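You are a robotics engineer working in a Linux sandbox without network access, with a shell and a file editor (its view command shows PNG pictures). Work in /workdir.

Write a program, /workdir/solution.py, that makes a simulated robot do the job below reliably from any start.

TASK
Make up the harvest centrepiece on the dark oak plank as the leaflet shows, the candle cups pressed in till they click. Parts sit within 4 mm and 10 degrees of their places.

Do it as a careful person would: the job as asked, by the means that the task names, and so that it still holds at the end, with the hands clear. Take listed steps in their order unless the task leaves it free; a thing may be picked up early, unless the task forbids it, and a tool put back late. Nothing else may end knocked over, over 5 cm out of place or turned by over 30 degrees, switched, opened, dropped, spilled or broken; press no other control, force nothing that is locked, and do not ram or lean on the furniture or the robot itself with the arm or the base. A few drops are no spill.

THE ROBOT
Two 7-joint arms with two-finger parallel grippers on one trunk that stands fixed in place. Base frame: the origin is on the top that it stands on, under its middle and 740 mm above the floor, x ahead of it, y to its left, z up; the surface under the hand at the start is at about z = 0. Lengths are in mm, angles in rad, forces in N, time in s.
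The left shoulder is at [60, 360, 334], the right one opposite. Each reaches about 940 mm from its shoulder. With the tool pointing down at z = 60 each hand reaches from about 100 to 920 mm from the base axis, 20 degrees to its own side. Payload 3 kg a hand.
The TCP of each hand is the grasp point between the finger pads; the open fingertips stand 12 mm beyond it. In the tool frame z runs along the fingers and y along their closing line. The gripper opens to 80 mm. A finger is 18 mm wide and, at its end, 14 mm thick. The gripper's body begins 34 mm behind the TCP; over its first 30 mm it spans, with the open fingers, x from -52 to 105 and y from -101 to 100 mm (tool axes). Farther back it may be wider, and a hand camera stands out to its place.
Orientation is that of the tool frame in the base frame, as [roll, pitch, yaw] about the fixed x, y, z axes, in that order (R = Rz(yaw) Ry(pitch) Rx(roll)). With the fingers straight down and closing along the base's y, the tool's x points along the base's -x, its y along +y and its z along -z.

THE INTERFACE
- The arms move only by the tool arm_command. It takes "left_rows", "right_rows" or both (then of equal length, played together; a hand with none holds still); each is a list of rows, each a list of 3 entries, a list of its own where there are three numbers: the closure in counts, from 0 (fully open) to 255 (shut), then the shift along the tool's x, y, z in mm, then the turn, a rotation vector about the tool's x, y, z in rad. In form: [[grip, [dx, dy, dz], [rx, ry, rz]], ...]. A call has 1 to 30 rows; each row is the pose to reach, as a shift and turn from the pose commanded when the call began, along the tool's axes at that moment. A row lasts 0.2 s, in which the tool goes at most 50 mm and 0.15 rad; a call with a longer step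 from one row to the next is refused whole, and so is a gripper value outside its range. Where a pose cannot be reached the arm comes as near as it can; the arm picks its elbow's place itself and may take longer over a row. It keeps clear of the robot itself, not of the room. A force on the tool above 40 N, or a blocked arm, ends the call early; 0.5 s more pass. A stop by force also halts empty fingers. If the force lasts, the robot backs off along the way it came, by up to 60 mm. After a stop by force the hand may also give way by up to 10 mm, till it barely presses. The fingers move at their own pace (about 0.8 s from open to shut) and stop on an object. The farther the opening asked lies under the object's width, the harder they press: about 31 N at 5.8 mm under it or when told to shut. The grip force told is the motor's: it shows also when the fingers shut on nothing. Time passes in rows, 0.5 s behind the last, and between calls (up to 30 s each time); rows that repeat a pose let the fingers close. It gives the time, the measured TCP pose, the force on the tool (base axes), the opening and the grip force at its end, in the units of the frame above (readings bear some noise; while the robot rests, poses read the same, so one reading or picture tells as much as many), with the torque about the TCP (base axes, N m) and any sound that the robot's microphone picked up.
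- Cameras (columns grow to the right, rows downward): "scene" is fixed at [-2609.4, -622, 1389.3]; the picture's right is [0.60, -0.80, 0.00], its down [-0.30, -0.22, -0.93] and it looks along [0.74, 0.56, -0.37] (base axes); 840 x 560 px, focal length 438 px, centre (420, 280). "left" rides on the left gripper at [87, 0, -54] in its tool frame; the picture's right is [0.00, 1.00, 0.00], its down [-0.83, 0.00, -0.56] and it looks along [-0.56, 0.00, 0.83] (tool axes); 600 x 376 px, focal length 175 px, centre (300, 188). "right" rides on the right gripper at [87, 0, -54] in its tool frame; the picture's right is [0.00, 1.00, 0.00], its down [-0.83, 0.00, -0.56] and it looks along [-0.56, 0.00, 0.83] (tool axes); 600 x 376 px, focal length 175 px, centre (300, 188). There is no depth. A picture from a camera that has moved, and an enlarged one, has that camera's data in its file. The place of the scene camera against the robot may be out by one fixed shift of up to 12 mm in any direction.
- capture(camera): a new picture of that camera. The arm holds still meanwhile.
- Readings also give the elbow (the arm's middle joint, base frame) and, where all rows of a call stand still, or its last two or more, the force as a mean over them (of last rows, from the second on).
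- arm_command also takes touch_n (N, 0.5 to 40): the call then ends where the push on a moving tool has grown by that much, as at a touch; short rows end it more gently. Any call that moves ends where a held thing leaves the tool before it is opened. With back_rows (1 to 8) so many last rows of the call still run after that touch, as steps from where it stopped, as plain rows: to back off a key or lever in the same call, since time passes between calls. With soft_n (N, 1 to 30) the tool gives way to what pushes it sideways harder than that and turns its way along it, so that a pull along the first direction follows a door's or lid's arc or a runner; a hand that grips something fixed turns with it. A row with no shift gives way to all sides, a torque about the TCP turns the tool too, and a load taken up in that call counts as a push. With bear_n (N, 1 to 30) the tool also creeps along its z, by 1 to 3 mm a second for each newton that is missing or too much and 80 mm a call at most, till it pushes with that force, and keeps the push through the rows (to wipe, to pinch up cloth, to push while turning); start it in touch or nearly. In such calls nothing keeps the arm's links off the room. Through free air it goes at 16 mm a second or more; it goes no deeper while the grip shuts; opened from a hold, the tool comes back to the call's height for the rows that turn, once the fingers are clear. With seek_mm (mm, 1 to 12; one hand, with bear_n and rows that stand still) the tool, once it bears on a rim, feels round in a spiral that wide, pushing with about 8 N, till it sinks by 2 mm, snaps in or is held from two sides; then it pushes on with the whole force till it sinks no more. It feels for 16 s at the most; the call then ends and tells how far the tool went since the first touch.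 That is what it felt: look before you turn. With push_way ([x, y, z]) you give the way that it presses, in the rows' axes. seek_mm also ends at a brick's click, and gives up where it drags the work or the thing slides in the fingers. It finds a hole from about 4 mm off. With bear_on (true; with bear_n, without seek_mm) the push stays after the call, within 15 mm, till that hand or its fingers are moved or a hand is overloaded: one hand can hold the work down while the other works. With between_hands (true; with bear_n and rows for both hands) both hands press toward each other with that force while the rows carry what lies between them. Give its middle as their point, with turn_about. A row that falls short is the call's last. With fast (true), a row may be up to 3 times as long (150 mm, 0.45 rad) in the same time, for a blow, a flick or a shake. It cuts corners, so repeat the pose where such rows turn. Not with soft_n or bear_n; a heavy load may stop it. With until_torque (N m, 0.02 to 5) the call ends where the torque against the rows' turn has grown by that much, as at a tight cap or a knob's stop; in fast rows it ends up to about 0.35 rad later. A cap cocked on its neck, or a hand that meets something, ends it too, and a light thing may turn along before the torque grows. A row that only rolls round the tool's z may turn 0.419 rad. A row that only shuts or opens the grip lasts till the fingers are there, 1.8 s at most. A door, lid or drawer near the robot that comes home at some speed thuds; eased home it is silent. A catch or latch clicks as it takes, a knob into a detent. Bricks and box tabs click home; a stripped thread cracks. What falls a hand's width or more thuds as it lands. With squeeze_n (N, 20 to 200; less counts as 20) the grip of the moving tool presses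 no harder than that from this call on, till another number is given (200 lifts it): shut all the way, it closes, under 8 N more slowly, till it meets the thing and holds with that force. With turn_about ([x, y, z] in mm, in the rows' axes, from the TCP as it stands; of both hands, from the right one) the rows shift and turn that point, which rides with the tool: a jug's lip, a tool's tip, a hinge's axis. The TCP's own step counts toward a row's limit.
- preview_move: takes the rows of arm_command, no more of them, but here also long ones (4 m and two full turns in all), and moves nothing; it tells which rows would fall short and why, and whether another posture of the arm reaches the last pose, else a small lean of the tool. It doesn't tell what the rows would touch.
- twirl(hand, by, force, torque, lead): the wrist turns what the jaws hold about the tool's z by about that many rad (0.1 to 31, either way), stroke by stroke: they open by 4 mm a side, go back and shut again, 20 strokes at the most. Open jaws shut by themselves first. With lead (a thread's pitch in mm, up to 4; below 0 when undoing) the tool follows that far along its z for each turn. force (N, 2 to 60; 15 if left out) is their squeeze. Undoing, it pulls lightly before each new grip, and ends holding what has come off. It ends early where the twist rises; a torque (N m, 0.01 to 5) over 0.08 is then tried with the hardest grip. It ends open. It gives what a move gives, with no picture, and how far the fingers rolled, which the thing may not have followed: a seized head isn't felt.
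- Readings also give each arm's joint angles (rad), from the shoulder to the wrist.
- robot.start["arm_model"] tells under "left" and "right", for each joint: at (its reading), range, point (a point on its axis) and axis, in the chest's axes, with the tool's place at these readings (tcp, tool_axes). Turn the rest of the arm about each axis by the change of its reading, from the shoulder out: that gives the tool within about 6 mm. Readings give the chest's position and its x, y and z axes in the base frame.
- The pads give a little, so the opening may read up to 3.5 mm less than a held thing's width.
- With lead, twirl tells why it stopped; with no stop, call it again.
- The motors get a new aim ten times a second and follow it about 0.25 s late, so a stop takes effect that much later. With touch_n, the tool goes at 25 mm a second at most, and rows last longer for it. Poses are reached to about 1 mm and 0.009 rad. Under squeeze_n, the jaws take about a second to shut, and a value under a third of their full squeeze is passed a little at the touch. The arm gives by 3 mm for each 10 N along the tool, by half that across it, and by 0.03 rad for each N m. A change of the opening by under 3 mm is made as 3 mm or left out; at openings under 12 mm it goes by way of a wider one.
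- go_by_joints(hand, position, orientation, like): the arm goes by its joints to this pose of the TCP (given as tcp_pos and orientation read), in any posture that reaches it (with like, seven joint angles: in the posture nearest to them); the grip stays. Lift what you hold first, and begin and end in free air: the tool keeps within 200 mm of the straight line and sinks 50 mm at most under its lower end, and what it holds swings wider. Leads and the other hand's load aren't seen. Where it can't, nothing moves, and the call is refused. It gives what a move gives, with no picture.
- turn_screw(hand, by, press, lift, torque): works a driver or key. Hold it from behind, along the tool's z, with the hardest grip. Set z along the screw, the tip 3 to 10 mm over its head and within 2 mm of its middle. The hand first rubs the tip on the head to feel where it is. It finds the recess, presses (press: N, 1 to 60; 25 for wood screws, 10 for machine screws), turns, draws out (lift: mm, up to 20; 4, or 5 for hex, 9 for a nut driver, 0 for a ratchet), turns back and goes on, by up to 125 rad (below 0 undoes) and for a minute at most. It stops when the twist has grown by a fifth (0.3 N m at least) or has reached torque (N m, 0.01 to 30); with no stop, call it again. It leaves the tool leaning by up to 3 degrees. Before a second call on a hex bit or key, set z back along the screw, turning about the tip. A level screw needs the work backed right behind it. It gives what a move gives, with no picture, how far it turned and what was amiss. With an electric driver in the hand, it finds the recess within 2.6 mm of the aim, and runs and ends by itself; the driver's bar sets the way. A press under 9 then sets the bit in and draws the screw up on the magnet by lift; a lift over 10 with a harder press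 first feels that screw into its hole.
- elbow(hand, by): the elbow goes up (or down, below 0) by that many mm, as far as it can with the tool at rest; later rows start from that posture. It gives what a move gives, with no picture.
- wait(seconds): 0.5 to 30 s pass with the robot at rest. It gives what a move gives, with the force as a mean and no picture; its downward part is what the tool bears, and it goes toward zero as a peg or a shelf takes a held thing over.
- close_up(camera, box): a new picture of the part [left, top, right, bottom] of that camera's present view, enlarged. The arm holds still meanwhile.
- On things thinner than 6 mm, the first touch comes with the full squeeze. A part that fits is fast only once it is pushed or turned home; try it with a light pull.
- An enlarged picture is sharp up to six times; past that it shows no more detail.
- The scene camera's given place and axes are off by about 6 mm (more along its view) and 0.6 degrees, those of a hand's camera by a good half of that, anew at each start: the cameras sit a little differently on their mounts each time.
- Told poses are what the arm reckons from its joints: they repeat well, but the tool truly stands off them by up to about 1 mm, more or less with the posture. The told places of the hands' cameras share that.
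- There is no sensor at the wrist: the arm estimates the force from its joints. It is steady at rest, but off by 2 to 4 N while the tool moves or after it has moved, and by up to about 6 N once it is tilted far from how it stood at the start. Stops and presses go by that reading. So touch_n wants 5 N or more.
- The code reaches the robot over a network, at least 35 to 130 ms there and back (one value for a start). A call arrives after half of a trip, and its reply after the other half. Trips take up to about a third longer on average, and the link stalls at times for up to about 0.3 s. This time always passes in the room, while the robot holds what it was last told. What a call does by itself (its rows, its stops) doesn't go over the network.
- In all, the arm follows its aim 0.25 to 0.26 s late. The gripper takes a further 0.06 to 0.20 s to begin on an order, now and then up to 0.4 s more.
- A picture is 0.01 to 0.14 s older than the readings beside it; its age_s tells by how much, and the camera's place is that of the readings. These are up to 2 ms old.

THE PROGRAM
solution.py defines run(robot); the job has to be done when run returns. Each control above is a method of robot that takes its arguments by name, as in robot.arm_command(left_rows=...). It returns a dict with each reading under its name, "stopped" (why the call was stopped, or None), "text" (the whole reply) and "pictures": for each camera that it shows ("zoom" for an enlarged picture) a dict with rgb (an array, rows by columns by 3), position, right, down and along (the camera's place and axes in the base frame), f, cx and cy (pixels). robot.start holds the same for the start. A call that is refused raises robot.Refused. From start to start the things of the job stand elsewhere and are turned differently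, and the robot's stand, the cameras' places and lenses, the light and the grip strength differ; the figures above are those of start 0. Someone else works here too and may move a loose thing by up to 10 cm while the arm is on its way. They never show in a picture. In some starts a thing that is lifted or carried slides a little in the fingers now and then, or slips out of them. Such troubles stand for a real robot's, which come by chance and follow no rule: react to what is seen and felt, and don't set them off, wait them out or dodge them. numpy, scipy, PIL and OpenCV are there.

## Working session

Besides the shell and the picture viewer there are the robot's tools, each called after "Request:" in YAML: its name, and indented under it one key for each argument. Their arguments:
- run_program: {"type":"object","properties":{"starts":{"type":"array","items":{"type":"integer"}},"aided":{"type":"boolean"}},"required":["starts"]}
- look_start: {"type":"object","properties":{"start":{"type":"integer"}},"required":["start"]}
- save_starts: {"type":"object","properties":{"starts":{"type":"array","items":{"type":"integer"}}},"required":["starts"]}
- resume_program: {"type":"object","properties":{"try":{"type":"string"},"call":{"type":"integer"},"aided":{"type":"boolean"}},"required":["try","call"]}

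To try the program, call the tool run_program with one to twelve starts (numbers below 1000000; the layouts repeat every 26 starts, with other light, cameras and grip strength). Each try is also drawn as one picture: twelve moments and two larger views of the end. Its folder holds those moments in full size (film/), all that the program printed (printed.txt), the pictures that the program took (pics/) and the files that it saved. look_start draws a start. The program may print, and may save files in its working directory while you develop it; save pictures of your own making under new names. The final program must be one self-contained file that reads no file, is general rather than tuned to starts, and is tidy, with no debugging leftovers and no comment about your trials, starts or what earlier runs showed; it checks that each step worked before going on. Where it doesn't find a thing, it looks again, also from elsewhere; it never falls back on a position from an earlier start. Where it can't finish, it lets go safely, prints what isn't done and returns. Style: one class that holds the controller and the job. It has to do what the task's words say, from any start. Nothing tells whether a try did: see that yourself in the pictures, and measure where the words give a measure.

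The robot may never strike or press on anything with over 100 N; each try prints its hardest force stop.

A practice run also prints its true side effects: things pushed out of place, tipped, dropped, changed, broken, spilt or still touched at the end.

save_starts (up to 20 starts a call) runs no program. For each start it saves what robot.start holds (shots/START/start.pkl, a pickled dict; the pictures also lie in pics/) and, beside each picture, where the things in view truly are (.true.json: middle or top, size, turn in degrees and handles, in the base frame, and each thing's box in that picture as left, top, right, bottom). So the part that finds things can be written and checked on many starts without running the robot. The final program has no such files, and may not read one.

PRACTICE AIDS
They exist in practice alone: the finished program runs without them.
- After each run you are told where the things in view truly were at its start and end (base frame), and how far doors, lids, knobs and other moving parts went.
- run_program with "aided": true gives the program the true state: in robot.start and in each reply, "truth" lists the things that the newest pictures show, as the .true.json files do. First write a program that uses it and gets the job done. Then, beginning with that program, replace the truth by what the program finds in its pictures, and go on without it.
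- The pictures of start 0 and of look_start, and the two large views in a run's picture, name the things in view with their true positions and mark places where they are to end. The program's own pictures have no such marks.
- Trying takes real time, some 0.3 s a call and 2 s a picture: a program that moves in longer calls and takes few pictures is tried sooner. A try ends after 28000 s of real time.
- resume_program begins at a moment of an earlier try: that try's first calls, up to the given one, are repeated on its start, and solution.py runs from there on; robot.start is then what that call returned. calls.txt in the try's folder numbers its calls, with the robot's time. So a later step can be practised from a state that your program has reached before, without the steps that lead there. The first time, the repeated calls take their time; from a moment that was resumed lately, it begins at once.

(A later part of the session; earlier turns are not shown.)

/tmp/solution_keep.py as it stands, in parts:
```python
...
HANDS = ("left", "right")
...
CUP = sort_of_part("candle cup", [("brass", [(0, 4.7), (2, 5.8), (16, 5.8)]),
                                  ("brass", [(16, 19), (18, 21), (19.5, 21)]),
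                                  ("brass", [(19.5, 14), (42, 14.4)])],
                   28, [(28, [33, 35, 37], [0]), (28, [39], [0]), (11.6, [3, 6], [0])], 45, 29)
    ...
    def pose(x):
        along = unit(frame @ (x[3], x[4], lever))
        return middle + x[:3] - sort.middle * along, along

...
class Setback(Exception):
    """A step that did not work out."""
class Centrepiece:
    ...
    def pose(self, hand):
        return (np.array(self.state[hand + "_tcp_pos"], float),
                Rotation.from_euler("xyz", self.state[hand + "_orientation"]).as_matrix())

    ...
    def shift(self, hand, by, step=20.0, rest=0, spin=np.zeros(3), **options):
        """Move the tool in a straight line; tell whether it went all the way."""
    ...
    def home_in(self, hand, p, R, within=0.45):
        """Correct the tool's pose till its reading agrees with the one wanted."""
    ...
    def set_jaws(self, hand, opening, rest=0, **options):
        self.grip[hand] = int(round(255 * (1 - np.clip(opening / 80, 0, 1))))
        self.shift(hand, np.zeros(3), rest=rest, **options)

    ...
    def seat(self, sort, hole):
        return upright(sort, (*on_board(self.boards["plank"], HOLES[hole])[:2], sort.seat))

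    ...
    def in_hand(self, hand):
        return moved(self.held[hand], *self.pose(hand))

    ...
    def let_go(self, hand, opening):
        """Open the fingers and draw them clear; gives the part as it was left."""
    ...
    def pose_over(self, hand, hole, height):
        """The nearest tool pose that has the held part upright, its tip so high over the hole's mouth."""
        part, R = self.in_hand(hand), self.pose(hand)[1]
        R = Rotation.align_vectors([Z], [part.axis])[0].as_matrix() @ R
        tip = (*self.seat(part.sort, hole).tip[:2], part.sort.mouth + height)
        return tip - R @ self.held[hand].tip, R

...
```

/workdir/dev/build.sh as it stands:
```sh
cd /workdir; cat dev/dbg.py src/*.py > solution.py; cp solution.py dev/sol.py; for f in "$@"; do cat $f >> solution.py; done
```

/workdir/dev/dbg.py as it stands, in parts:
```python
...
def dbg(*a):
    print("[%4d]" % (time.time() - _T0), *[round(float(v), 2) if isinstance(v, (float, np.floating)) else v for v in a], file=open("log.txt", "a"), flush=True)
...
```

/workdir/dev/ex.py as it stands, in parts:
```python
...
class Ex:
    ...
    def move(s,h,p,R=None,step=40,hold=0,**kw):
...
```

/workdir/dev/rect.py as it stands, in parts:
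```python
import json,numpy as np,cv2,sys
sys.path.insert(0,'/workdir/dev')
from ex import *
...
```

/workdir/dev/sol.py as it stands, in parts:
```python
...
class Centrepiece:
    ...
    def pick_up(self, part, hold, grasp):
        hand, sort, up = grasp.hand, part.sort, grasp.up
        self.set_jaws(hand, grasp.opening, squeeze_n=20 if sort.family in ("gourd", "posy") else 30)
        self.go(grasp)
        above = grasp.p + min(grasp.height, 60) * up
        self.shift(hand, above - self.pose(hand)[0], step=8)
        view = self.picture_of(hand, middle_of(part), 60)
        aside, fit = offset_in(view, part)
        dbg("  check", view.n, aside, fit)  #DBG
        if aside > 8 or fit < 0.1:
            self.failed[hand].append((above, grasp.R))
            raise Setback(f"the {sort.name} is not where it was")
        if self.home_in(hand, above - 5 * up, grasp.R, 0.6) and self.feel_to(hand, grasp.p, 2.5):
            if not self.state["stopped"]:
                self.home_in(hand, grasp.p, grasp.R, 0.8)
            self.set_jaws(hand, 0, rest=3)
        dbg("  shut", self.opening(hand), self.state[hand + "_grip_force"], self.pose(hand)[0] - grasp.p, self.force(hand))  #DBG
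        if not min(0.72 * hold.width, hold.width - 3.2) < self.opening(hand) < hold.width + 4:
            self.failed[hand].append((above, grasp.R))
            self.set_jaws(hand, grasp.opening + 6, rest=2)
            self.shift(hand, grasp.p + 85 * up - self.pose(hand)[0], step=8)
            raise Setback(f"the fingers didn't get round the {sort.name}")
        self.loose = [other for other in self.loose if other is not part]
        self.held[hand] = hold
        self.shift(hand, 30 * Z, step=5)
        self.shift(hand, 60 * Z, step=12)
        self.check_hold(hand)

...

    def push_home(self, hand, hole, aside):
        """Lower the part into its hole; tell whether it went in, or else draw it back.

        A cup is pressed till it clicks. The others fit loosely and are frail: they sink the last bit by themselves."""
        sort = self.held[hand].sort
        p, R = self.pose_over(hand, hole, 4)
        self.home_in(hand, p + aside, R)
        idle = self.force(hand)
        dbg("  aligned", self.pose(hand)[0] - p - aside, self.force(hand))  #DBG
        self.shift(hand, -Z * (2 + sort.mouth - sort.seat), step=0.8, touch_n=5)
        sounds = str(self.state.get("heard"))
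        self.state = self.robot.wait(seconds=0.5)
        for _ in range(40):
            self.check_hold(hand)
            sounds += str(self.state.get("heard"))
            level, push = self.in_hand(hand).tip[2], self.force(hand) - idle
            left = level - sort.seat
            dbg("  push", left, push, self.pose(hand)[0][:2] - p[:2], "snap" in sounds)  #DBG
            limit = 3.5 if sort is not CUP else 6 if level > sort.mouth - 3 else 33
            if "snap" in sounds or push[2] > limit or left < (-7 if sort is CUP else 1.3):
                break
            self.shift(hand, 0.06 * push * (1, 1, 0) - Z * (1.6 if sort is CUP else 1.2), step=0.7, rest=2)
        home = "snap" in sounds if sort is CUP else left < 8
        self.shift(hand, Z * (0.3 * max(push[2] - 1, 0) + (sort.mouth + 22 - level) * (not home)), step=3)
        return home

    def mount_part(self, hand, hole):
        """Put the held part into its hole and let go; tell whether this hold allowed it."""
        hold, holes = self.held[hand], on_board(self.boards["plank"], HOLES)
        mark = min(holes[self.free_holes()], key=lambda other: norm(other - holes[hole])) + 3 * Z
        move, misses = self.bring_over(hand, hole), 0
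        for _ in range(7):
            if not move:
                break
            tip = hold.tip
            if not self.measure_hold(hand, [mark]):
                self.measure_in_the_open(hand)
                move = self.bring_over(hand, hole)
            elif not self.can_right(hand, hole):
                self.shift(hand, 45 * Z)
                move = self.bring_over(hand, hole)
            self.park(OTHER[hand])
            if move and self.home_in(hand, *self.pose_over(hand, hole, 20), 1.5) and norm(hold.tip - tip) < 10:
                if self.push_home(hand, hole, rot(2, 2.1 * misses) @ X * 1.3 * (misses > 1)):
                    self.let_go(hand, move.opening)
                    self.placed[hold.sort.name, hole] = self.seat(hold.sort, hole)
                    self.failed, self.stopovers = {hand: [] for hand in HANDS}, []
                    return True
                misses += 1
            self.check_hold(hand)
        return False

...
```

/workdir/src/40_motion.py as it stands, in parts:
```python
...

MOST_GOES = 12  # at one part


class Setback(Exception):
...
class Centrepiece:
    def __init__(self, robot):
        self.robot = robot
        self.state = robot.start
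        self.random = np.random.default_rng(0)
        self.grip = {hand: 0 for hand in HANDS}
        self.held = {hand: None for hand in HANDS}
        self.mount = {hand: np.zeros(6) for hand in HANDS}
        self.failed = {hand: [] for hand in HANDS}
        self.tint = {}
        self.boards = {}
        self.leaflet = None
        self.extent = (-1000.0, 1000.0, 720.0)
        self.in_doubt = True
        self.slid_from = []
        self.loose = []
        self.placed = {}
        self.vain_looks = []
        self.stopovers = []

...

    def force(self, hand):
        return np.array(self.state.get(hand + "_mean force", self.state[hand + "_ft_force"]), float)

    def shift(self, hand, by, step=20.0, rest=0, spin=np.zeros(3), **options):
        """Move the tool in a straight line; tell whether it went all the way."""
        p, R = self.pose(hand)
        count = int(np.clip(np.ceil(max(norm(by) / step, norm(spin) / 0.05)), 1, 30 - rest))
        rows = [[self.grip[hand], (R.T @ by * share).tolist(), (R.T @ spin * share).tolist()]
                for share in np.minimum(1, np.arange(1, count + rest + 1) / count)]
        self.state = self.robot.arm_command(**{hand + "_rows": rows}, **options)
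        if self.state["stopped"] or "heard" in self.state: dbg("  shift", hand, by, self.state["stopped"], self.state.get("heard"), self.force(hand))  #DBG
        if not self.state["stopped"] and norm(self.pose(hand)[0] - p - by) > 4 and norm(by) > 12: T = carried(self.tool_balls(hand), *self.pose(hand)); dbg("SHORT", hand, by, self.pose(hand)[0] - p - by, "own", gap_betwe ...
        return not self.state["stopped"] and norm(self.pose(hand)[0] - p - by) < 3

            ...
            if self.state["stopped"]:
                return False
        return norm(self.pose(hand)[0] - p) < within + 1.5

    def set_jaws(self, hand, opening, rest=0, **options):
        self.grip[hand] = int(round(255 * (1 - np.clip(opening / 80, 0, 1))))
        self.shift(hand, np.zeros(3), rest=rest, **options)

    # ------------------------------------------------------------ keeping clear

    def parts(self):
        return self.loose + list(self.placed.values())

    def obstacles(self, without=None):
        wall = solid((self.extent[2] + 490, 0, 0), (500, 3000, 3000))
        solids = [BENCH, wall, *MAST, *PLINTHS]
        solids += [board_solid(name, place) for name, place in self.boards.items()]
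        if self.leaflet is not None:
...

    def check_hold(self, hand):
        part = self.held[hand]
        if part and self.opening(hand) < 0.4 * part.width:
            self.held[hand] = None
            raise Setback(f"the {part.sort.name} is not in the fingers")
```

```bash
cd /workdir && grep -n "robot.wait\|heard" src/*.py | cut -c1-160; cat > /tmp/e5.py <<'EOF'
import sys; sys.path.insert(0,'/workdir/dev'); from ed import *
sub('''        self.state = self.robot.arm_command(**{hand + "_rows": rows}, **options)
''','''        self.state = self.robot.arm_command(**{hand + "_rows": rows}, **options)
        self.sounds += self.state.get("heard") or ""
''')
sub('''        self.in_doubt = True
        self.slid_from''','''        self.in_doubt = True
        self.sounds = ""
        self.slid_from''')
sub('''    def force(self, hand):''','''    def squeeze(self, hand):
        return self.state[hand + "_grip_force"]

    def force(self, hand):''')
sub('''    # ------------------------------------------------------------ keeping clear
''','''    def close_on(self, hand, hold):
        """Shut the fingers on a part; a gourd is frail, so they close on it step by step till they just hold it."""
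        if hold.sort.family != "gourd":
            return self.set_jaws(hand, 0, rest=3)
        first = min(80 * (1 - self.grip[hand] / 255) - JAW_STEP, hold.width + 1)
        for opening in np.arange(first, 0.7 * hold.width, -JAW_STEP):
            self.set_jaws(hand, opening, rest=2)
            if self.squeeze(hand) > 6.5:
                break

    def check_hold(self, hand):
        hold = self.held[hand]
        if hold and self.squeeze(hand) < 4:
            self.close_on(hand, hold)
        if hold and (self.squeeze(hand) < 4 or self.opening(hand) < 0.4 * hold.width):
            self.held[hand] = None
            raise Setback(f"the {hold.sort.name} is not in the fingers")

    # ------------------------------------------------------------ keeping clear
''')
sub('''
    def check_hold(self, hand):
        part = self.held[hand]
        if part and self.opening(hand) < 0.4 * part.width:
            self.held[hand] = None
            raise Setback(f"the {part.sort.name} is not in the fingers")
''','')
sub('''MOST_GOES = 12  # at one part
''','''MOST_GOES = 12  # at one part
JAW_STEP = 3.2  # the least change of the opening that the gripper makes
''')
sub('''            self.set_jaws(hand, 0, rest=3)
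        dbg("  shut"''','''            self.close_on(hand, hold)
        dbg("  shut"''')
sub('''        if not min(0.72 * hold.width, hold.width - 3.2) < self.opening(hand) < hold.width + 4:
''','''        if self.squeeze(hand) < 5 or not min(0.72 * hold.width, hold.width - 3.2) < self.opening(hand) < hold.width + 4:
''')
fn('''
    def bear_down(self, hand, idle):
        """Push the held part down till it is home or bears all it may; gives how far it is from its seat.

        A cup is pressed till it clicks. The others fit loosely and are frail: they sink the last bit by themselves."""
        sort, entry = self.held[hand].sort, self.pose(hand)[0]
        self.shift(hand, np.zeros(3), rest=2)
        for _ in range(40):
            self.check_hold(hand)
            left, push = self.in_hand(hand).tip[2] - sort.seat, self.force(hand) - idle
            dbg("  push", left, push, self.pose(hand)[0][:2] - entry[:2], "snap" in self.sounds)  #DBG
            limit = 3.5 if sort is not CUP else 6 if left > 13 else 31
            if "snap" in self.sounds or push[2] > limit or left < (-7 if sort is CUP else 1.3):
                break
            if left > 8 or sort is not CUP:
                entry = self.pose(hand)[0]
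            aside = (0.06 * push + 0.7 * (entry - self.pose(hand)[0])) * (1, 1, 0)
            self.shift(hand, aside - Z * (1.6 if sort is CUP else 1.2), step=0.7, rest=2)
        self.shift(hand, 0.3 * max(push[2] - 1, 0) * Z, step=3, rest=1)
        return left

    def push_home(self, hand, hole, aside):
        """Lower the part into its hole; tell whether it went in, or else draw it back.

        A cup that is well in would bring the plank up with it, so it is gripped anew and pressed again instead."""
        hold = self.held[hand]
        sort, (p, R) = hold.sort, self.pose_over(hand, hole, 4)
        self.home_in(hand, p + aside, R)
        idle, self.sounds = self.force(hand), ""
        dbg("  aligned", self.pose(hand)[0] - p - aside, self.force(hand))  #DBG
        self.shift(hand, -Z * (2 + sort.mouth - sort.seat), step=0.8, touch_n=5)
        left = self.bear_down(hand, idle)
        if left > (11 if sort is CUP else 8):
            self.shift(hand, Z * (sort.mouth + 22 - self.in_hand(hand).tip[2]), step=3)
            return False
        for _ in range(3):
            if sort is CUP and "snap" not in self.sounds:
                self.set_jaws(hand, hold.width + 6, rest=2)
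                self.close_on(hand, hold)
                self.bear_down(hand, idle)
        if sort is CUP and "snap" not in self.sounds:
            print(f"Not done: the cup in hole {hole + 1} is pressed in but did not click.")
        return True
'''.replace('def bear_down','def push_home',1))
sub('''    def push_home(self, hand, idle):''','''    def bear_down(self, hand, idle):''')
sub('''                    self.let_go(hand, move.opening)
                    self.placed[hold.sort.name, hole] = self.seat(hold.sort, hole)
                    self.failed, self.stopovers = {hand: [] for hand in HANDS}, []
''','''                    self.placed[hold.sort.name, hole] = self.seat(hold.sort, hole)
                    self.failed, self.stopovers = {hand: [] for hand in HANDS}, []
                    self.let_go(hand, move.opening)
''')
EOF
python3 /tmp/e5.py && sh dev/build.sh && python3 -c "import solution" && grep -n "def push_home\|def bear_down\|def check_hold" src/*.py; grep -h "heard\|snap" runs/027_start55/log.txt | head -3; cat dev/dbg.py
```

```text
src/40_motion.py:52:        if self.state["stopped"] or "heard" in self.state: dbg("  shift", hand, by, self.state["stopped"], self.state.get("heard"), self.for
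src/40_motion.py:195:                if self.state["stopped"] or norm(np.array(self.state[hand + "_elbow"]) - joint_frames(hand, goal)[3][0]) > 20 or "heard" in
src/50_look.py:28:        self.state = self.robot.wait(seconds=0.5)
src/60_job.py:320:        sounds = str(self.state.get("heard"))
src/60_job.py:321:        self.state = self.robot.wait(seconds=0.5)
src/60_job.py:324:            sounds += str(self.state.get("heard"))
src/40_motion.py:101:    def check_hold(self, hand):
src/60_job.py:310:    def bear_down(self, hand, idle):
src/60_job.py:330:    def push_home(self, hand, hole, aside):
[ 324]   shift left [ 0.02  0.04 -1.6 ] None snap [ 1.44 -0.94 13.57]
[ 572]   shift right [-0.12 -0.09 -1.6 ] None snap [-1.09  2.91 16.16]
[ 713]   shift right [ 0.    0.   46.43] None snap [ -1.3   3.4 -10.2]
import os; os.environ["OPENBLAS_NUM_THREADS"]="1"
import sys, time, pickle
import numpy as np
np.set_printoptions(precision=2, suppress=True, linewidth=200)
_T0 = time.time(); _N = [0]
def dbg(*a):
    print("[%4d]" % (time.time() - _T0), *[round(float(v), 2) if isinstance(v, (float, np.floating)) else v for v in a], file=open("log.txt", "a"), flush=True)
def dump(name, obj):
    _N[0] += 1
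    pickle.dump(obj, open("d%03d_%s.pkl" % (_N[0], name), "wb"))
    return _N[0]
def slim(views):
    from types import SimpleNamespace
    return [SimpleNamespace(**{**vars(v), 'hues': None, 'likeness': {}, 'plain': None, 'foreign': None, 'tint': (hues(v.rgb) - v.hues)[:, :1, :1].copy()}) for v in views]
def show(b):
    return 'NONE' if not b else '%s%.0f/l%s/a%.0f/s%.0f/h%.1f/o%.0f' % (b.hand[0].upper(), b.cost, ','.join('%.0f' % degrees_between(m.R[:, 2], -Z) for m in b.moves), np.degrees(np.arctan2(b.hold.axis[0], -b.hold.axis[2])), np.degrees(np.arcsin(b.hold.axis[1])), b.hold.cost, b.moves[0].opening - b.hold.width) + "/w%.0f" % b.hold.width
```

```bash
cd /workdir && cat > /tmp/e6.py <<'EOF'
import sys; sys.path.insert(0,'/workdir/dev'); from ed import *
sub('''        self.sounds += self.state.get("heard") or ""
''','''        self.clicked |= "snap" in str(self.state.get("heard"))
''')
sub('''        self.sounds = ""
        self.slid_from''','''        self.clicked = False
        self.slid_from''')
fn('''
    def bear_down(self, hand, idle):
        """Push the held part down till it is home or bears all it may; tell whether it is well in its hole.

        A cup is pressed till it clicks. The others fit loosely and are frail: they sink the last bit by themselves."""
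        sort, entry = self.held[hand].sort, self.pose(hand)[0]
        self.shift(hand, np.zeros(3), rest=2)
        for _ in range(40):
            self.check_hold(hand)
            left, push = self.in_hand(hand).tip[2] - sort.seat, self.force(hand) - idle
            dbg("  push", left, push, self.pose(hand)[0][:2] - entry[:2], self.clicked)  #DBG
            limit = 3.5 if sort is not CUP else 6 if left > 13 else 31
            if self.clicked or push[2] > limit or left < (-7 if sort is CUP else 1.3):
                break
            if left > 8 or sort is not CUP:
                entry = self.pose(hand)[0]
            aside = (0.06 * push + 0.7 * (entry - self.pose(hand)[0])) * (1, 1, 0)
            self.shift(hand, aside - Z * (1.6 if sort is CUP else 1.2), step=0.7, rest=2)
        self.shift(hand, 0.3 * max(push[2] - 1, 0) * Z, step=3, rest=1)
        return left < 8 if sort is not CUP else self.clicked or (left < 11 and push[2] > 10)
''')
fn('''
    def push_home(self, hand, hole, aside):
        """Lower the part into its hole; tell whether it went in, or else draw it back.

        A cup that is well in would bring the plank up with it, so it is gripped anew and pressed again instead."""
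        hold = self.held[hand]
        sort, (p, R) = hold.sort, self.pose_over(hand, hole, 4)
        self.home_in(hand, p + aside, R)
        idle, self.clicked = self.force(hand), False
        dbg("  aligned", self.pose(hand)[0] - p - aside, self.force(hand))  #DBG
        self.shift(hand, -Z * (2 + sort.mouth - sort.seat), step=0.8, touch_n=5)
        if not self.bear_down(hand, idle):
            self.shift(hand, Z * (sort.mouth + 22 - self.in_hand(hand).tip[2]), step=3)
            return False
        for _ in range(4):
            if sort is not CUP or self.clicked:
                break
            self.set_jaws(hand, hold.width + 6, rest=2)
            self.close_on(hand, hold)
            self.bear_down(hand, idle)
        if sort is CUP and not self.clicked:
            print(f"Not done: the cup in hole {hole + 1} is pressed in but has not clicked.")
        return True
''')
EOF
python3 /tmp/e6.py && sh dev/build.sh && python3 -c "import solution"; sh dev/lg.sh 027_55 | sed -n '/white gourd 5/,$p' | cut -c1-150 | head -70; sh dev/lg.sh 026_41 | sed -n '/white gourd 5/,/orange gourd/p' | cut -c1-150
```

```text
1709 ===== white gourd 5 t 1376.6 cpu 231.6
examine white gourd [370.66 -331.04 19.97] [-0.66 0.44 -1.18] tilt 137.13 fit 0.83 30
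direct 0 46 [0] NONE
stopover L11/l33,48/a104/s0/h0.0/o18/w46
check 131 1.5 0.66
shut 42.5 15.1 [0.44 0.04 0.83] [-0.75 0.29 0.39]
shift left [-0. -0. -10.] TOUCH None [1.4 0.9 0.2]
laid [222.7 -59.77 2.85] 57.05 [1.4 0.9 0.2]
1762 ===== white gourd 5 t 1437.8 cpu 236.09
examine white gourd [194.09 -62.87 21.28] [1.39 -3.27 -1.02] tilt 55.36 fit 0.79 31
direct 0 46 [0] L6/l7,48/a48/s0/h0.6/o18/w46
check 135 0.72 0.88
shut 43.6 15.2 [-0.13 0.05 0.17] [0.77 -1.01 0.07]
over L4/l48/a48/s0/h0.6/o12/w46 
measured white gourd [41.62 -19.37 1.99] 53.65 fit 0.03 open 43.6 sep 87 32
NO TIP
measured white gourd [-0.74 -4.25 -0.09] 4.1 fit 0.26 open 43.2 sep 86 33
NO ROUTE right 35 [2.17 -0.43 -0.82 2.62 -0.41 0.86 -0.42] [0.75 -0.7 -0.95 2. -0.6 1.7 -0.6] other [0.65 0.46 0.29 1.89 0.65 1.29 0.8]
NO ROUTE right 50 [2.17 -0.43 -0.82 2.62 -0.41 0.86 -0.42] [0.75 -0.7 -0.95 2. -0.6 1.7 -0.6] other [0.65 0.46 0.29 1.89 0.65 1.29 0.8]
over L6/l48/a48/s4/h0.6/o12/w46 
shift left [-0. -0. -24.] TOUCH None [0.7 -1.4 1.5]
 push 23.0/0 22.9/5
measured white gourd [4.04 3.18 -8.09] 22.5 fit -0.02 open 43.2 sep 71 34
over NONE None
over NONE None
over NONE None
over NONE None
shift left [-0. -0. -10.] TOUCH None [-0.2 -0.4 -1.]
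laid [284.79 -162.97 10.02] 56.89 [-0.2 -0.4 -1.]
1966 ===== white gourd 5 t 1620.7 cpu 260.27
examine white gourd [287.21 -142.47 21.06] [2.45 -9.45 -8.49] tilt 55.53 fit 0.81 35
direct 0 46 [0] R4/l32,24/a-24/s0/h0.6/o18/w46
check 146 0.48 0.85
shut 42.5 16.5 [0.72 0.14 -0.24] [1.45 0.68 0.12]
over R3/l24/a-24/s0/h0.6/o12/w46 
measured white gourd [1.31 -0.03 -0.41] 1.22 fit 0.24 open 42.5 sep 124 36
NO TIP
measured white gourd [0.68 1.1 0.07] 0.48 fit 0.38 open 42.5 sep 52 37
over R3/l24/a-24/s-0/h0.6/o12/w46 
 push 2.3/0 1.0/1
anchor NONE [152, 153]
verify white gourd [-0.9 0.26 0.37] 1.17 fit 0.74 38
2110 ===== orange gourd 6 t 1767.4 cpu 269.93
examine orange gourd [472.77 -132.88 20.52] [-0.11 1.67 -1.12] tilt 54.54 fit 0.82 39
direct 0 46.6 [0] R5/l31,24/a-24/s0/h1.1/o18/w47
check 157 1.36 0.8
shut 43.6 15.5 [-0.26 0.16 0.56] [-1.19 -2.07 1.46]
over R3/l24/a-24/s0/h1.1/o12/w47 
measured orange gourd [1.23 -0.53 0.16] 1.85 fit 0.49 open 43.6 sep 95 40
 push 2.0/1 0.6/0
anchor NONE [160, 161]
verify orange gourd [0.65 -0.59 -0.31] 1.18 fit 0.92 41
2203 ===== green gourd 7 t 1871.2 cpu 274.94
examine green gourd [359.95 -472. 23.55] [0.74 1.46 1.68] tilt 96.02 fit 0.7 42
direct 0 44 [0] NONE
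stopover R14/l31,45/a104/s0/h1.1/o6/w44
check 165 0.37 0.62
shut 42.8 14.5 [-0.97 -0.35 -0.17] [1.66 0.89 7.3]
shift right [-0. -0. -10.] TOUCH None [0.3 0.7 3.2]
laid [227.61 -59.74 3.99] 60.37 [0.3 0.7 3.2]
2253 ===== green gourd 7 t 1935.4 cpu 279.3
examine green gourd [193.13 -56.49 23.07] [2.02 3.15 -1.69] tilt 58.33 fit 0.76 43
direct 0 44 [0] L3/l10,48/a-48/s0/h0.1/o18/w44
check 169 0.16 0.77
shut 42.8 16.7 [-0.49 -0.14 -0.02] [0.07 -1.99 0.07]
over L2/l48/a-48/s0/h0.1/o12/w44 
measured green gourd [-1.36 -0.43 -0.71] 4.11 fit 0.35 open 42.8 sep 97 44
 push 1.4/-0 0.8/2
verify green gourd [-0.31 -0.56 -0.35] 1.21 fit 0.5 45
2355 ===== striped gourd 8 t 2040.8 cpu 284.96
1284 ===== white gourd 5 t 1004.3 cpu 144.45
examine white gourd [268.67 -297.83 35.63] [1.27 -0.07 -0.55] tilt 1.31 fit 0.82 24
direct 0 R7/l33,32/a-32/s0/h0.6/o18/w46
check 86 1.01 0.47
shut 42.3 17.6 [0.07 -0.55 -0.15] [1.18 0.67 -1.65]
shift right [0. 0. 60.] stopped in row 5 (right hand): the held thing left the tool; the commanded pose is now the measured one None [0.9 -0.1 -3.2]
over R5/l32/a-32/s0/h0.6/o12/w46 
1344 SETBACK the white gourd is not in the fingers
1344 ===== white gourd 5 t 1060.0 cpu 151.09
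1366 stock 25
extent (np.float64(-430.0), np.float64(830.0), np.float64(780.0))
examine white gourd [273.33 -272.16 18.94] [0.22 -0.23 -1.38] tilt 136.74 fit 0.81 26
direct 0 NONE
stopover 0 L16/l9,36/a128/s0/h0.0/o18/w46
direct 1 NONE
stopover 1 L18/l7,51/a144/s-20/h1.0/o18/w46
check 100 1.96 0.42
shut 43.0 18.8 [0.37 -0.34 -0.14] [1. 0.08 0.94]
laid [457.91 591.48 23.32] 91.79 [-3. 0.4 -3.1]
1478 ===== white gourd 5 t 1173.6 cpu 179.69
examine white gourd [432.42 615.62 23.21] [-0.18 -1.08 1.01] tilt 90.4 fit 0.8 27
direct 0 NONE
stopover 0 L14/l2,31/a88/s0/h0.0/o18/w46
check 104 0.5 0.87
shut 43.0 18.6 [-0.02 0.08 0.39] [0.95 -0.22 -0.4]
shift left [-0. -0. -10.] TOUCH None [-2.4 1.6 -0.6]
laid [390.27 437.98 3.09] 57.12 [-2.4 1.6 -0.6]
1543 ===== white gourd 5 t 1233.1 cpu 188.14
examine white gourd [388.86 466.03 21.67] [-1.34 -1.97 -0.83] tilt 54.79 fit 0.8 28
direct 0 L9/l47,8/a-8/s0/h0.6/o18/w46
check 108 1.39 0.86
shut 42.3 17.6 [-0.05 0.08 -0.47] [2.75 -1.99 0.61]
over L7/l8/a-8/s0/h0.6/o12/w46 
measured white gourd [-3.11 -0.23 -3.29] 3.22 fit 0.26 open 42.0 sep 67 29
SHORT left [0.65 -0.07 -16.24] [-0.55 0.17 15.14] own 54.81 other 522.37 490.37 plinth 60.0 mast 60.0 joint 0.12
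SHORT left [0.55 -0.17 -15.14] [-0.55 0.07 15.24] own 54.85 other 522.26 490.34 plinth 60.0 mast 60.0 joint 0.12
SHORT left [0.55 -0.07 -15.24] [-0.55 0.07 15.14] own 54.86 other 522.28 490.34 plinth 60.0 mast 60.0 joint 0.12
SHORT left [0.55 -0.07 -15.14] [-0.55 0.07 15.14] own 54.86 other 522.28 490.34 plinth 60.0 mast 60.0 joint 0.12
SHORT left [0.55 -0.07 -15.14] [-0.55 0.07 15.14] own 54.86 other 522.28 490.34 plinth 60.0 mast 60.0 joint 0.12
SHORT left [0.55 -0.07 -15.14] [-0.55 0.07 15.24] own 54.85 other 522.26 490.34 plinth 60.0 mast 60.0 joint 0.12
SHORT left [-0. -0. -24.] [-0.1 -0.3 22.9] own 54.93 other 522.18 489.87 plinth 60.0 mast 60.0 joint 0.12
 push 40.0/0 40.0/0 40.0/0 40.0/0 40.0/0 40.0/0 40.0/0 40.0/0 40.0/0 40.0/0 40.0/0 40.0/0 40.0/0 40.0/0 40.0/0 40.0/0 40.0/0 40.0/0 40.0/0 40.0/0 40.0
measured white gourd [0.2 -0.06 -0.34] 0.48 fit 0.28 open 42.0 sep 67 30
SHORT left [-0.26 -0.05 -15.97] [-0.14 0.15 13.87] own 55.23 other 523.18 490.43 plinth 60.0 mast 60.0 joint 0.12
SHORT left [0.14 -0.15 -13.87] [-0.04 0.15 13.97] own 55.29 other 523.19 490.43 plinth 60.0 mast 60.0 joint 0.12
SHORT left [0.04 -0.15 -13.97] [-0.04 0.15 13.97] own 55.29 other 523.19 490.43 plinth 60.0 mast 60.0 joint 0.12
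SHORT left [0.04 -0.15 -13.97] [-0.04 0.15 13.97] own 55.29 other 523.19 490.43 plinth 60.0 mast 60.0 joint 0.12
SHORT left [0.04 -0.15 -13.97] [-0.04 0.15 13.97] own 55.29 other 523.19 490.43 plinth 60.0 mast 60.0 joint 0.12
SHORT left [0.04 -0.15 -13.97] [-0.04 0.15 13.97] own 55.29 other 523.19 490.43 plinth 60.0 mast 60.0 joint 0.12
SHORT left [-0. -0. -24.] [0.1 -0.2 22.8] own 55.57 other 523.28 490.65 plinth 60.0 mast 60.0 joint 0.12
 push 38.6/0 38.6/0 38.6/0 38.6/0 38.6/0 38.6/0 38.6/0 38.6/0 38.6/0 38.6/0 38.6/0 38.6/0 38.6/0 38.6/0 38.6/0 38.6/0 38.6/0 38.6/0 38.6/0 38.6/0 38.6
measured white gourd [-0.25 0.63 -0.19] 0.8 fit 0.34 open 42.0 sep 67 31
SHORT left [-0.55 -1.53 -16.14] [0.55 0.73 15.04] own 55.02 other 523.1 491.2 plinth 60.0 mast 60.0 joint 0.12
SHORT left [-0.55 -0.73 -15.04] [0.55 0.63 15.04] own 55.08 other 523.0 491.2 plinth 60.0 mast 60.0 joint 0.12
SHORT left [-0.55 -0.63 -15.04] [0.55 0.63 15.04] own 55.08 other 523.0 491.2 plinth 60.0 mast 60.0 joint 0.12
SHORT left [-0.55 -0.63 -15.04] [0.55 0.63 15.04] own 55.08 other 523.0 491.2 plinth 60.0 mast 60.0 joint 0.12
SHORT left [-0.55 -0.63 -15.04] [0.55 0.63 15.04] own 55.08 other 523.0 491.2 plinth 60.0 mast 60.0 joint 0.12
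SHORT left [-0.55 -0.63 -15.04] [0.55 0.63 15.04] own 55.08 other 523.0 491.2 plinth 60.0 mast 60.0 joint 0.12
SHORT left [-0. -0. -24.] [0.2 0.1 22.9] own 55.22 other 523.38 491.15 plinth 60.0 mast 60.0 joint 0.12
 push 39.9/-0 39.9/-0 39.9/-0 39.9/-0 39.9/-0 39.9/-0 39.9/-0 39.9/-0 39.9/-0 39.9/-0 39.9/-0 39.9/-0 39.9/-0 39.9/-0 39.9/-0 39.9/-0 39.9/-0 39.9/-0 
measured white gourd [0.29 -0.03 0.33] 0.26 fit 0.31 open 42.0 sep 67 32
SHORT left [1.79 -0.25 -15.88] [-1.79 0.15 15.88] own 54.33 other 523.17 490.79 plinth 60.0 mast 60.0 joint 0.11
SHORT left [1.79 -0.15 -15.88] [-1.79 0.15 15.88] own 54.33 other 523.17 490.79 plinth 60.0 mast 60.0 joint 0.11
SHORT left [1.79 -0.15 -15.88] [-1.79 0.25 15.88] own 54.27 other 523.26 490.79 plinth 60.0 mast 60.0 joint 0.11
SHORT left [1.79 -0.25 -15.88] [-1.79 0.25 15.88] own 54.27 other 523.26 490.79 plinth 60.0 mast 60.0 joint 0.11
SHORT left [1.79 -0.25 -15.88] [-1.79 0.25 15.88] own 54.27 other 523.26 490.79 plinth 60.0 mast 60.0 joint 0.11
SHORT left [1.79 -0.25 -15.88] [-1.79 0.15 15.88] own 54.33 other 523.17 490.79 plinth 60.0 mast 60.0 joint 0.11
SHORT left [-0. -0. -24.] [0. 0.1 24.] own 54.27 other 523.26 490.79 plinth 60.0 mast 60.0 joint 0.11
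 push 41.8/-0 41.8/-0 41.8/-0 41.8/-0 41.8/-0 41.8/-0 41.8/-0 41.8/-0 41.8/-0 41.8/-0 41.8/-0 41.8/-0 41.8/-0 41.8/-0 41.8/-0 41.8/-0 41.8/-0 41.8/-0 
measured white gourd [0.12 -0.06 -0.16] 0.11 fit 0.3 open 42.0 sep 67 33
SHORT left [-0.66 0.72 -16.11] [0.56 -0.72 14.91] own 54.44 other 523.95 490.56 plinth 60.0 mast 60.0 joint 0.11
SHORT left [-0.56 0.72 -14.91] [0.56 -0.92 14.91] own 54.56 other 523.76 490.56 plinth 60.0 mast 60.0 joint 0.11
SHORT left [-0.56 0.92 -14.91] [0.56 -0.82 14.91] own 54.5 other 523.85 490.56 plinth 60.0 mast 60.0 joint 0.11
SHORT left [-0.56 0.82 -14.91] [0.56 -0.82 14.91] own 54.5 other 523.85 490.56 plinth 60.0 mast 60.0 joint 0.11
SHORT left [-0.56 0.82 -14.91] [0.56 -0.82 14.91] own 54.5 other 523.85 490.56 plinth 60.0 mast 60.0 joint 0.11
SHORT left [-0.56 0.82 -14.91] [0.56 -0.82 14.91] own 54.5 other 523.85 490.56 plinth 60.0 mast 60.0 joint 0.11
SHORT left [-0. -0. -24.] [0. 0.1 22.7] own 54.54 other 524.22 490.82 plinth 60.0 mast 60.0 joint 0.11
 push 39.4/-0 39.4/-0 39.4/-0 39.4/-0 39.4/-0 39.4/-0 39.4/-0 39.4/-0 39.4/-0 39.4/-0 39.4/-0 39.4/-0 39.4/-0 39.4/-0 39.4/-0 39.5/-0 39.4/-0 39.4/-0 
measured white gourd [-0.21 0.16 0.06] 0.17 fit 0.31 open 42.0 sep 67 34
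SHORT left [-0.91 -1.52 -15.89] [1.01 1.52 15.99] own 54.62 other 523.78 490.79 plinth 60.0 mast 60.0 joint 0.11
SHORT left [-1.01 -1.52 -15.99] [1.01 1.52 15.89] own 54.64 other 523.8 490.79 plinth 60.0 mast 60.0 joint 0.11
SHORT left [-1.01 -1.52 -15.89] [1.01 1.52 15.89] own 54.64 other 523.8 490.79 plinth 60.0 mast 60.0 joint 0.11
SHORT left [-1.01 -1.52 -15.89] [1.01 1.52 15.89] own 54.64 other 523.8 490.79 plinth 60.0 mast 60.0 joint 0.11
SHORT left [-1.01 -1.52 -15.89] [1.01 1.52 15.89] own 54.64 other 523.8 490.79 plinth 60.0 mast 60.0 joint 0.11
SHORT left [-1.01 -1.52 -15.89] [1.01 1.52 15.89] own 54.64 other 523.8 490.79 plinth 60.0 mast 60.0 joint 0.11
SHORT left [-0. -0. -24.] [-0.1 0.1 22.9] own 54.53 other 524.09 490.55 plinth 60.0 mast 60.0 joint 0.11
 push 40.7/1 40.7/1 40.7/1 40.7/1 40.7/1 40.7/1 40.7/1 40.7/1 40.7/1 40.7/1 40.7/1 40.7/1 40.7/1 40.7/1 40.7/1 40.7/1 40.7/1 40.7/1 40.7/1 40.7/1 40.7
measured white gourd [0.09 -0.1 0.05] 0.16 fit 0.29 open 42.0 sep 67 35
SHORT left [1.37 -0.11 -16.31] [-1.17 0.41 15.11] own 54.61 other 523.85 489.96 plinth 60.0 mast 60.0 joint 0.11
SHORT left [1.17 -0.41 -15.11] [-1.17 0.21 15.11] own 54.61 other 523.78 489.5 plinth 60.0 mast 60.0 joint 0.11
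SHORT left [1.17 -0.21 -15.11] [-1.17 0.21 15.11] own 54.61 other 523.78 489.5 plinth 60.0 mast 60.0 joint 0.11
SHORT left [1.17 -0.21 -15.11] [-1.17 0.21 15.11] own 54.61 other 523.78 489.5 plinth 60.0 mast 60.0 joint 0.11
SHORT left [1.17 -0.21 -15.11] [-1.17 0.21 15.11] own 54.61 other 523.78 489.5 plinth 60.0 mast 60.0 joint 0.11
SHORT left [1.17 -0.21 -15.11] [-1.17 0.21 15.11] own 54.61 other 523.68 489.39 plinth 60.0 mast 60.0 joint 0.11
SHORT left [-0. -0. -24.] [0. 0. 24.] own 54.61 other 523.78 489.5 plinth 60.0 mast 60.0 joint 0.11
 push 41.0/0 41.0/0 41.0/0 41.0/0 41.0/0 41.0/0 41.0/0 41.0/-0 41.0/0 41.0/0 41.0/0 41.0/0 41.0/0 41.0/0 41.0/0 41.0/0 41.0/0 41.0/0 41.0/0 41.0/0 41.
laid [544.78 595.59 3.78] 57.16 [3.7 -0.6 3.9]
2264 ===== white gourd 5 t 1937.9 cpu 211.02
examine white gourd [524.87 615.57 22.36] [1.34 -1.25 -0.81] tilt 56.05 fit 0.83 36
direct 0 L9/l48,8/a-8/s0/h0.6/o18/w46
check 126 1.82 0.84
shut 43.0 18.3 [0.21 -0.57 0.23] [3.73 -0.02 0.39]
over L7/l8/a-8/s0/h0.6/o12/w46 
measured white gourd [-0.89 -1.63 -0.35] 1.81 fit 0.28 open 43.0 sep 68 37
 push 2.4/-0 2.4/-0 1.4/-1 1.0/0
verify white gourd [0.11 0.35 -0.21] 0.74 fit 0.8 38
2362 ===== orange gourd 6 t 2050.2 cpu 218.84
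```

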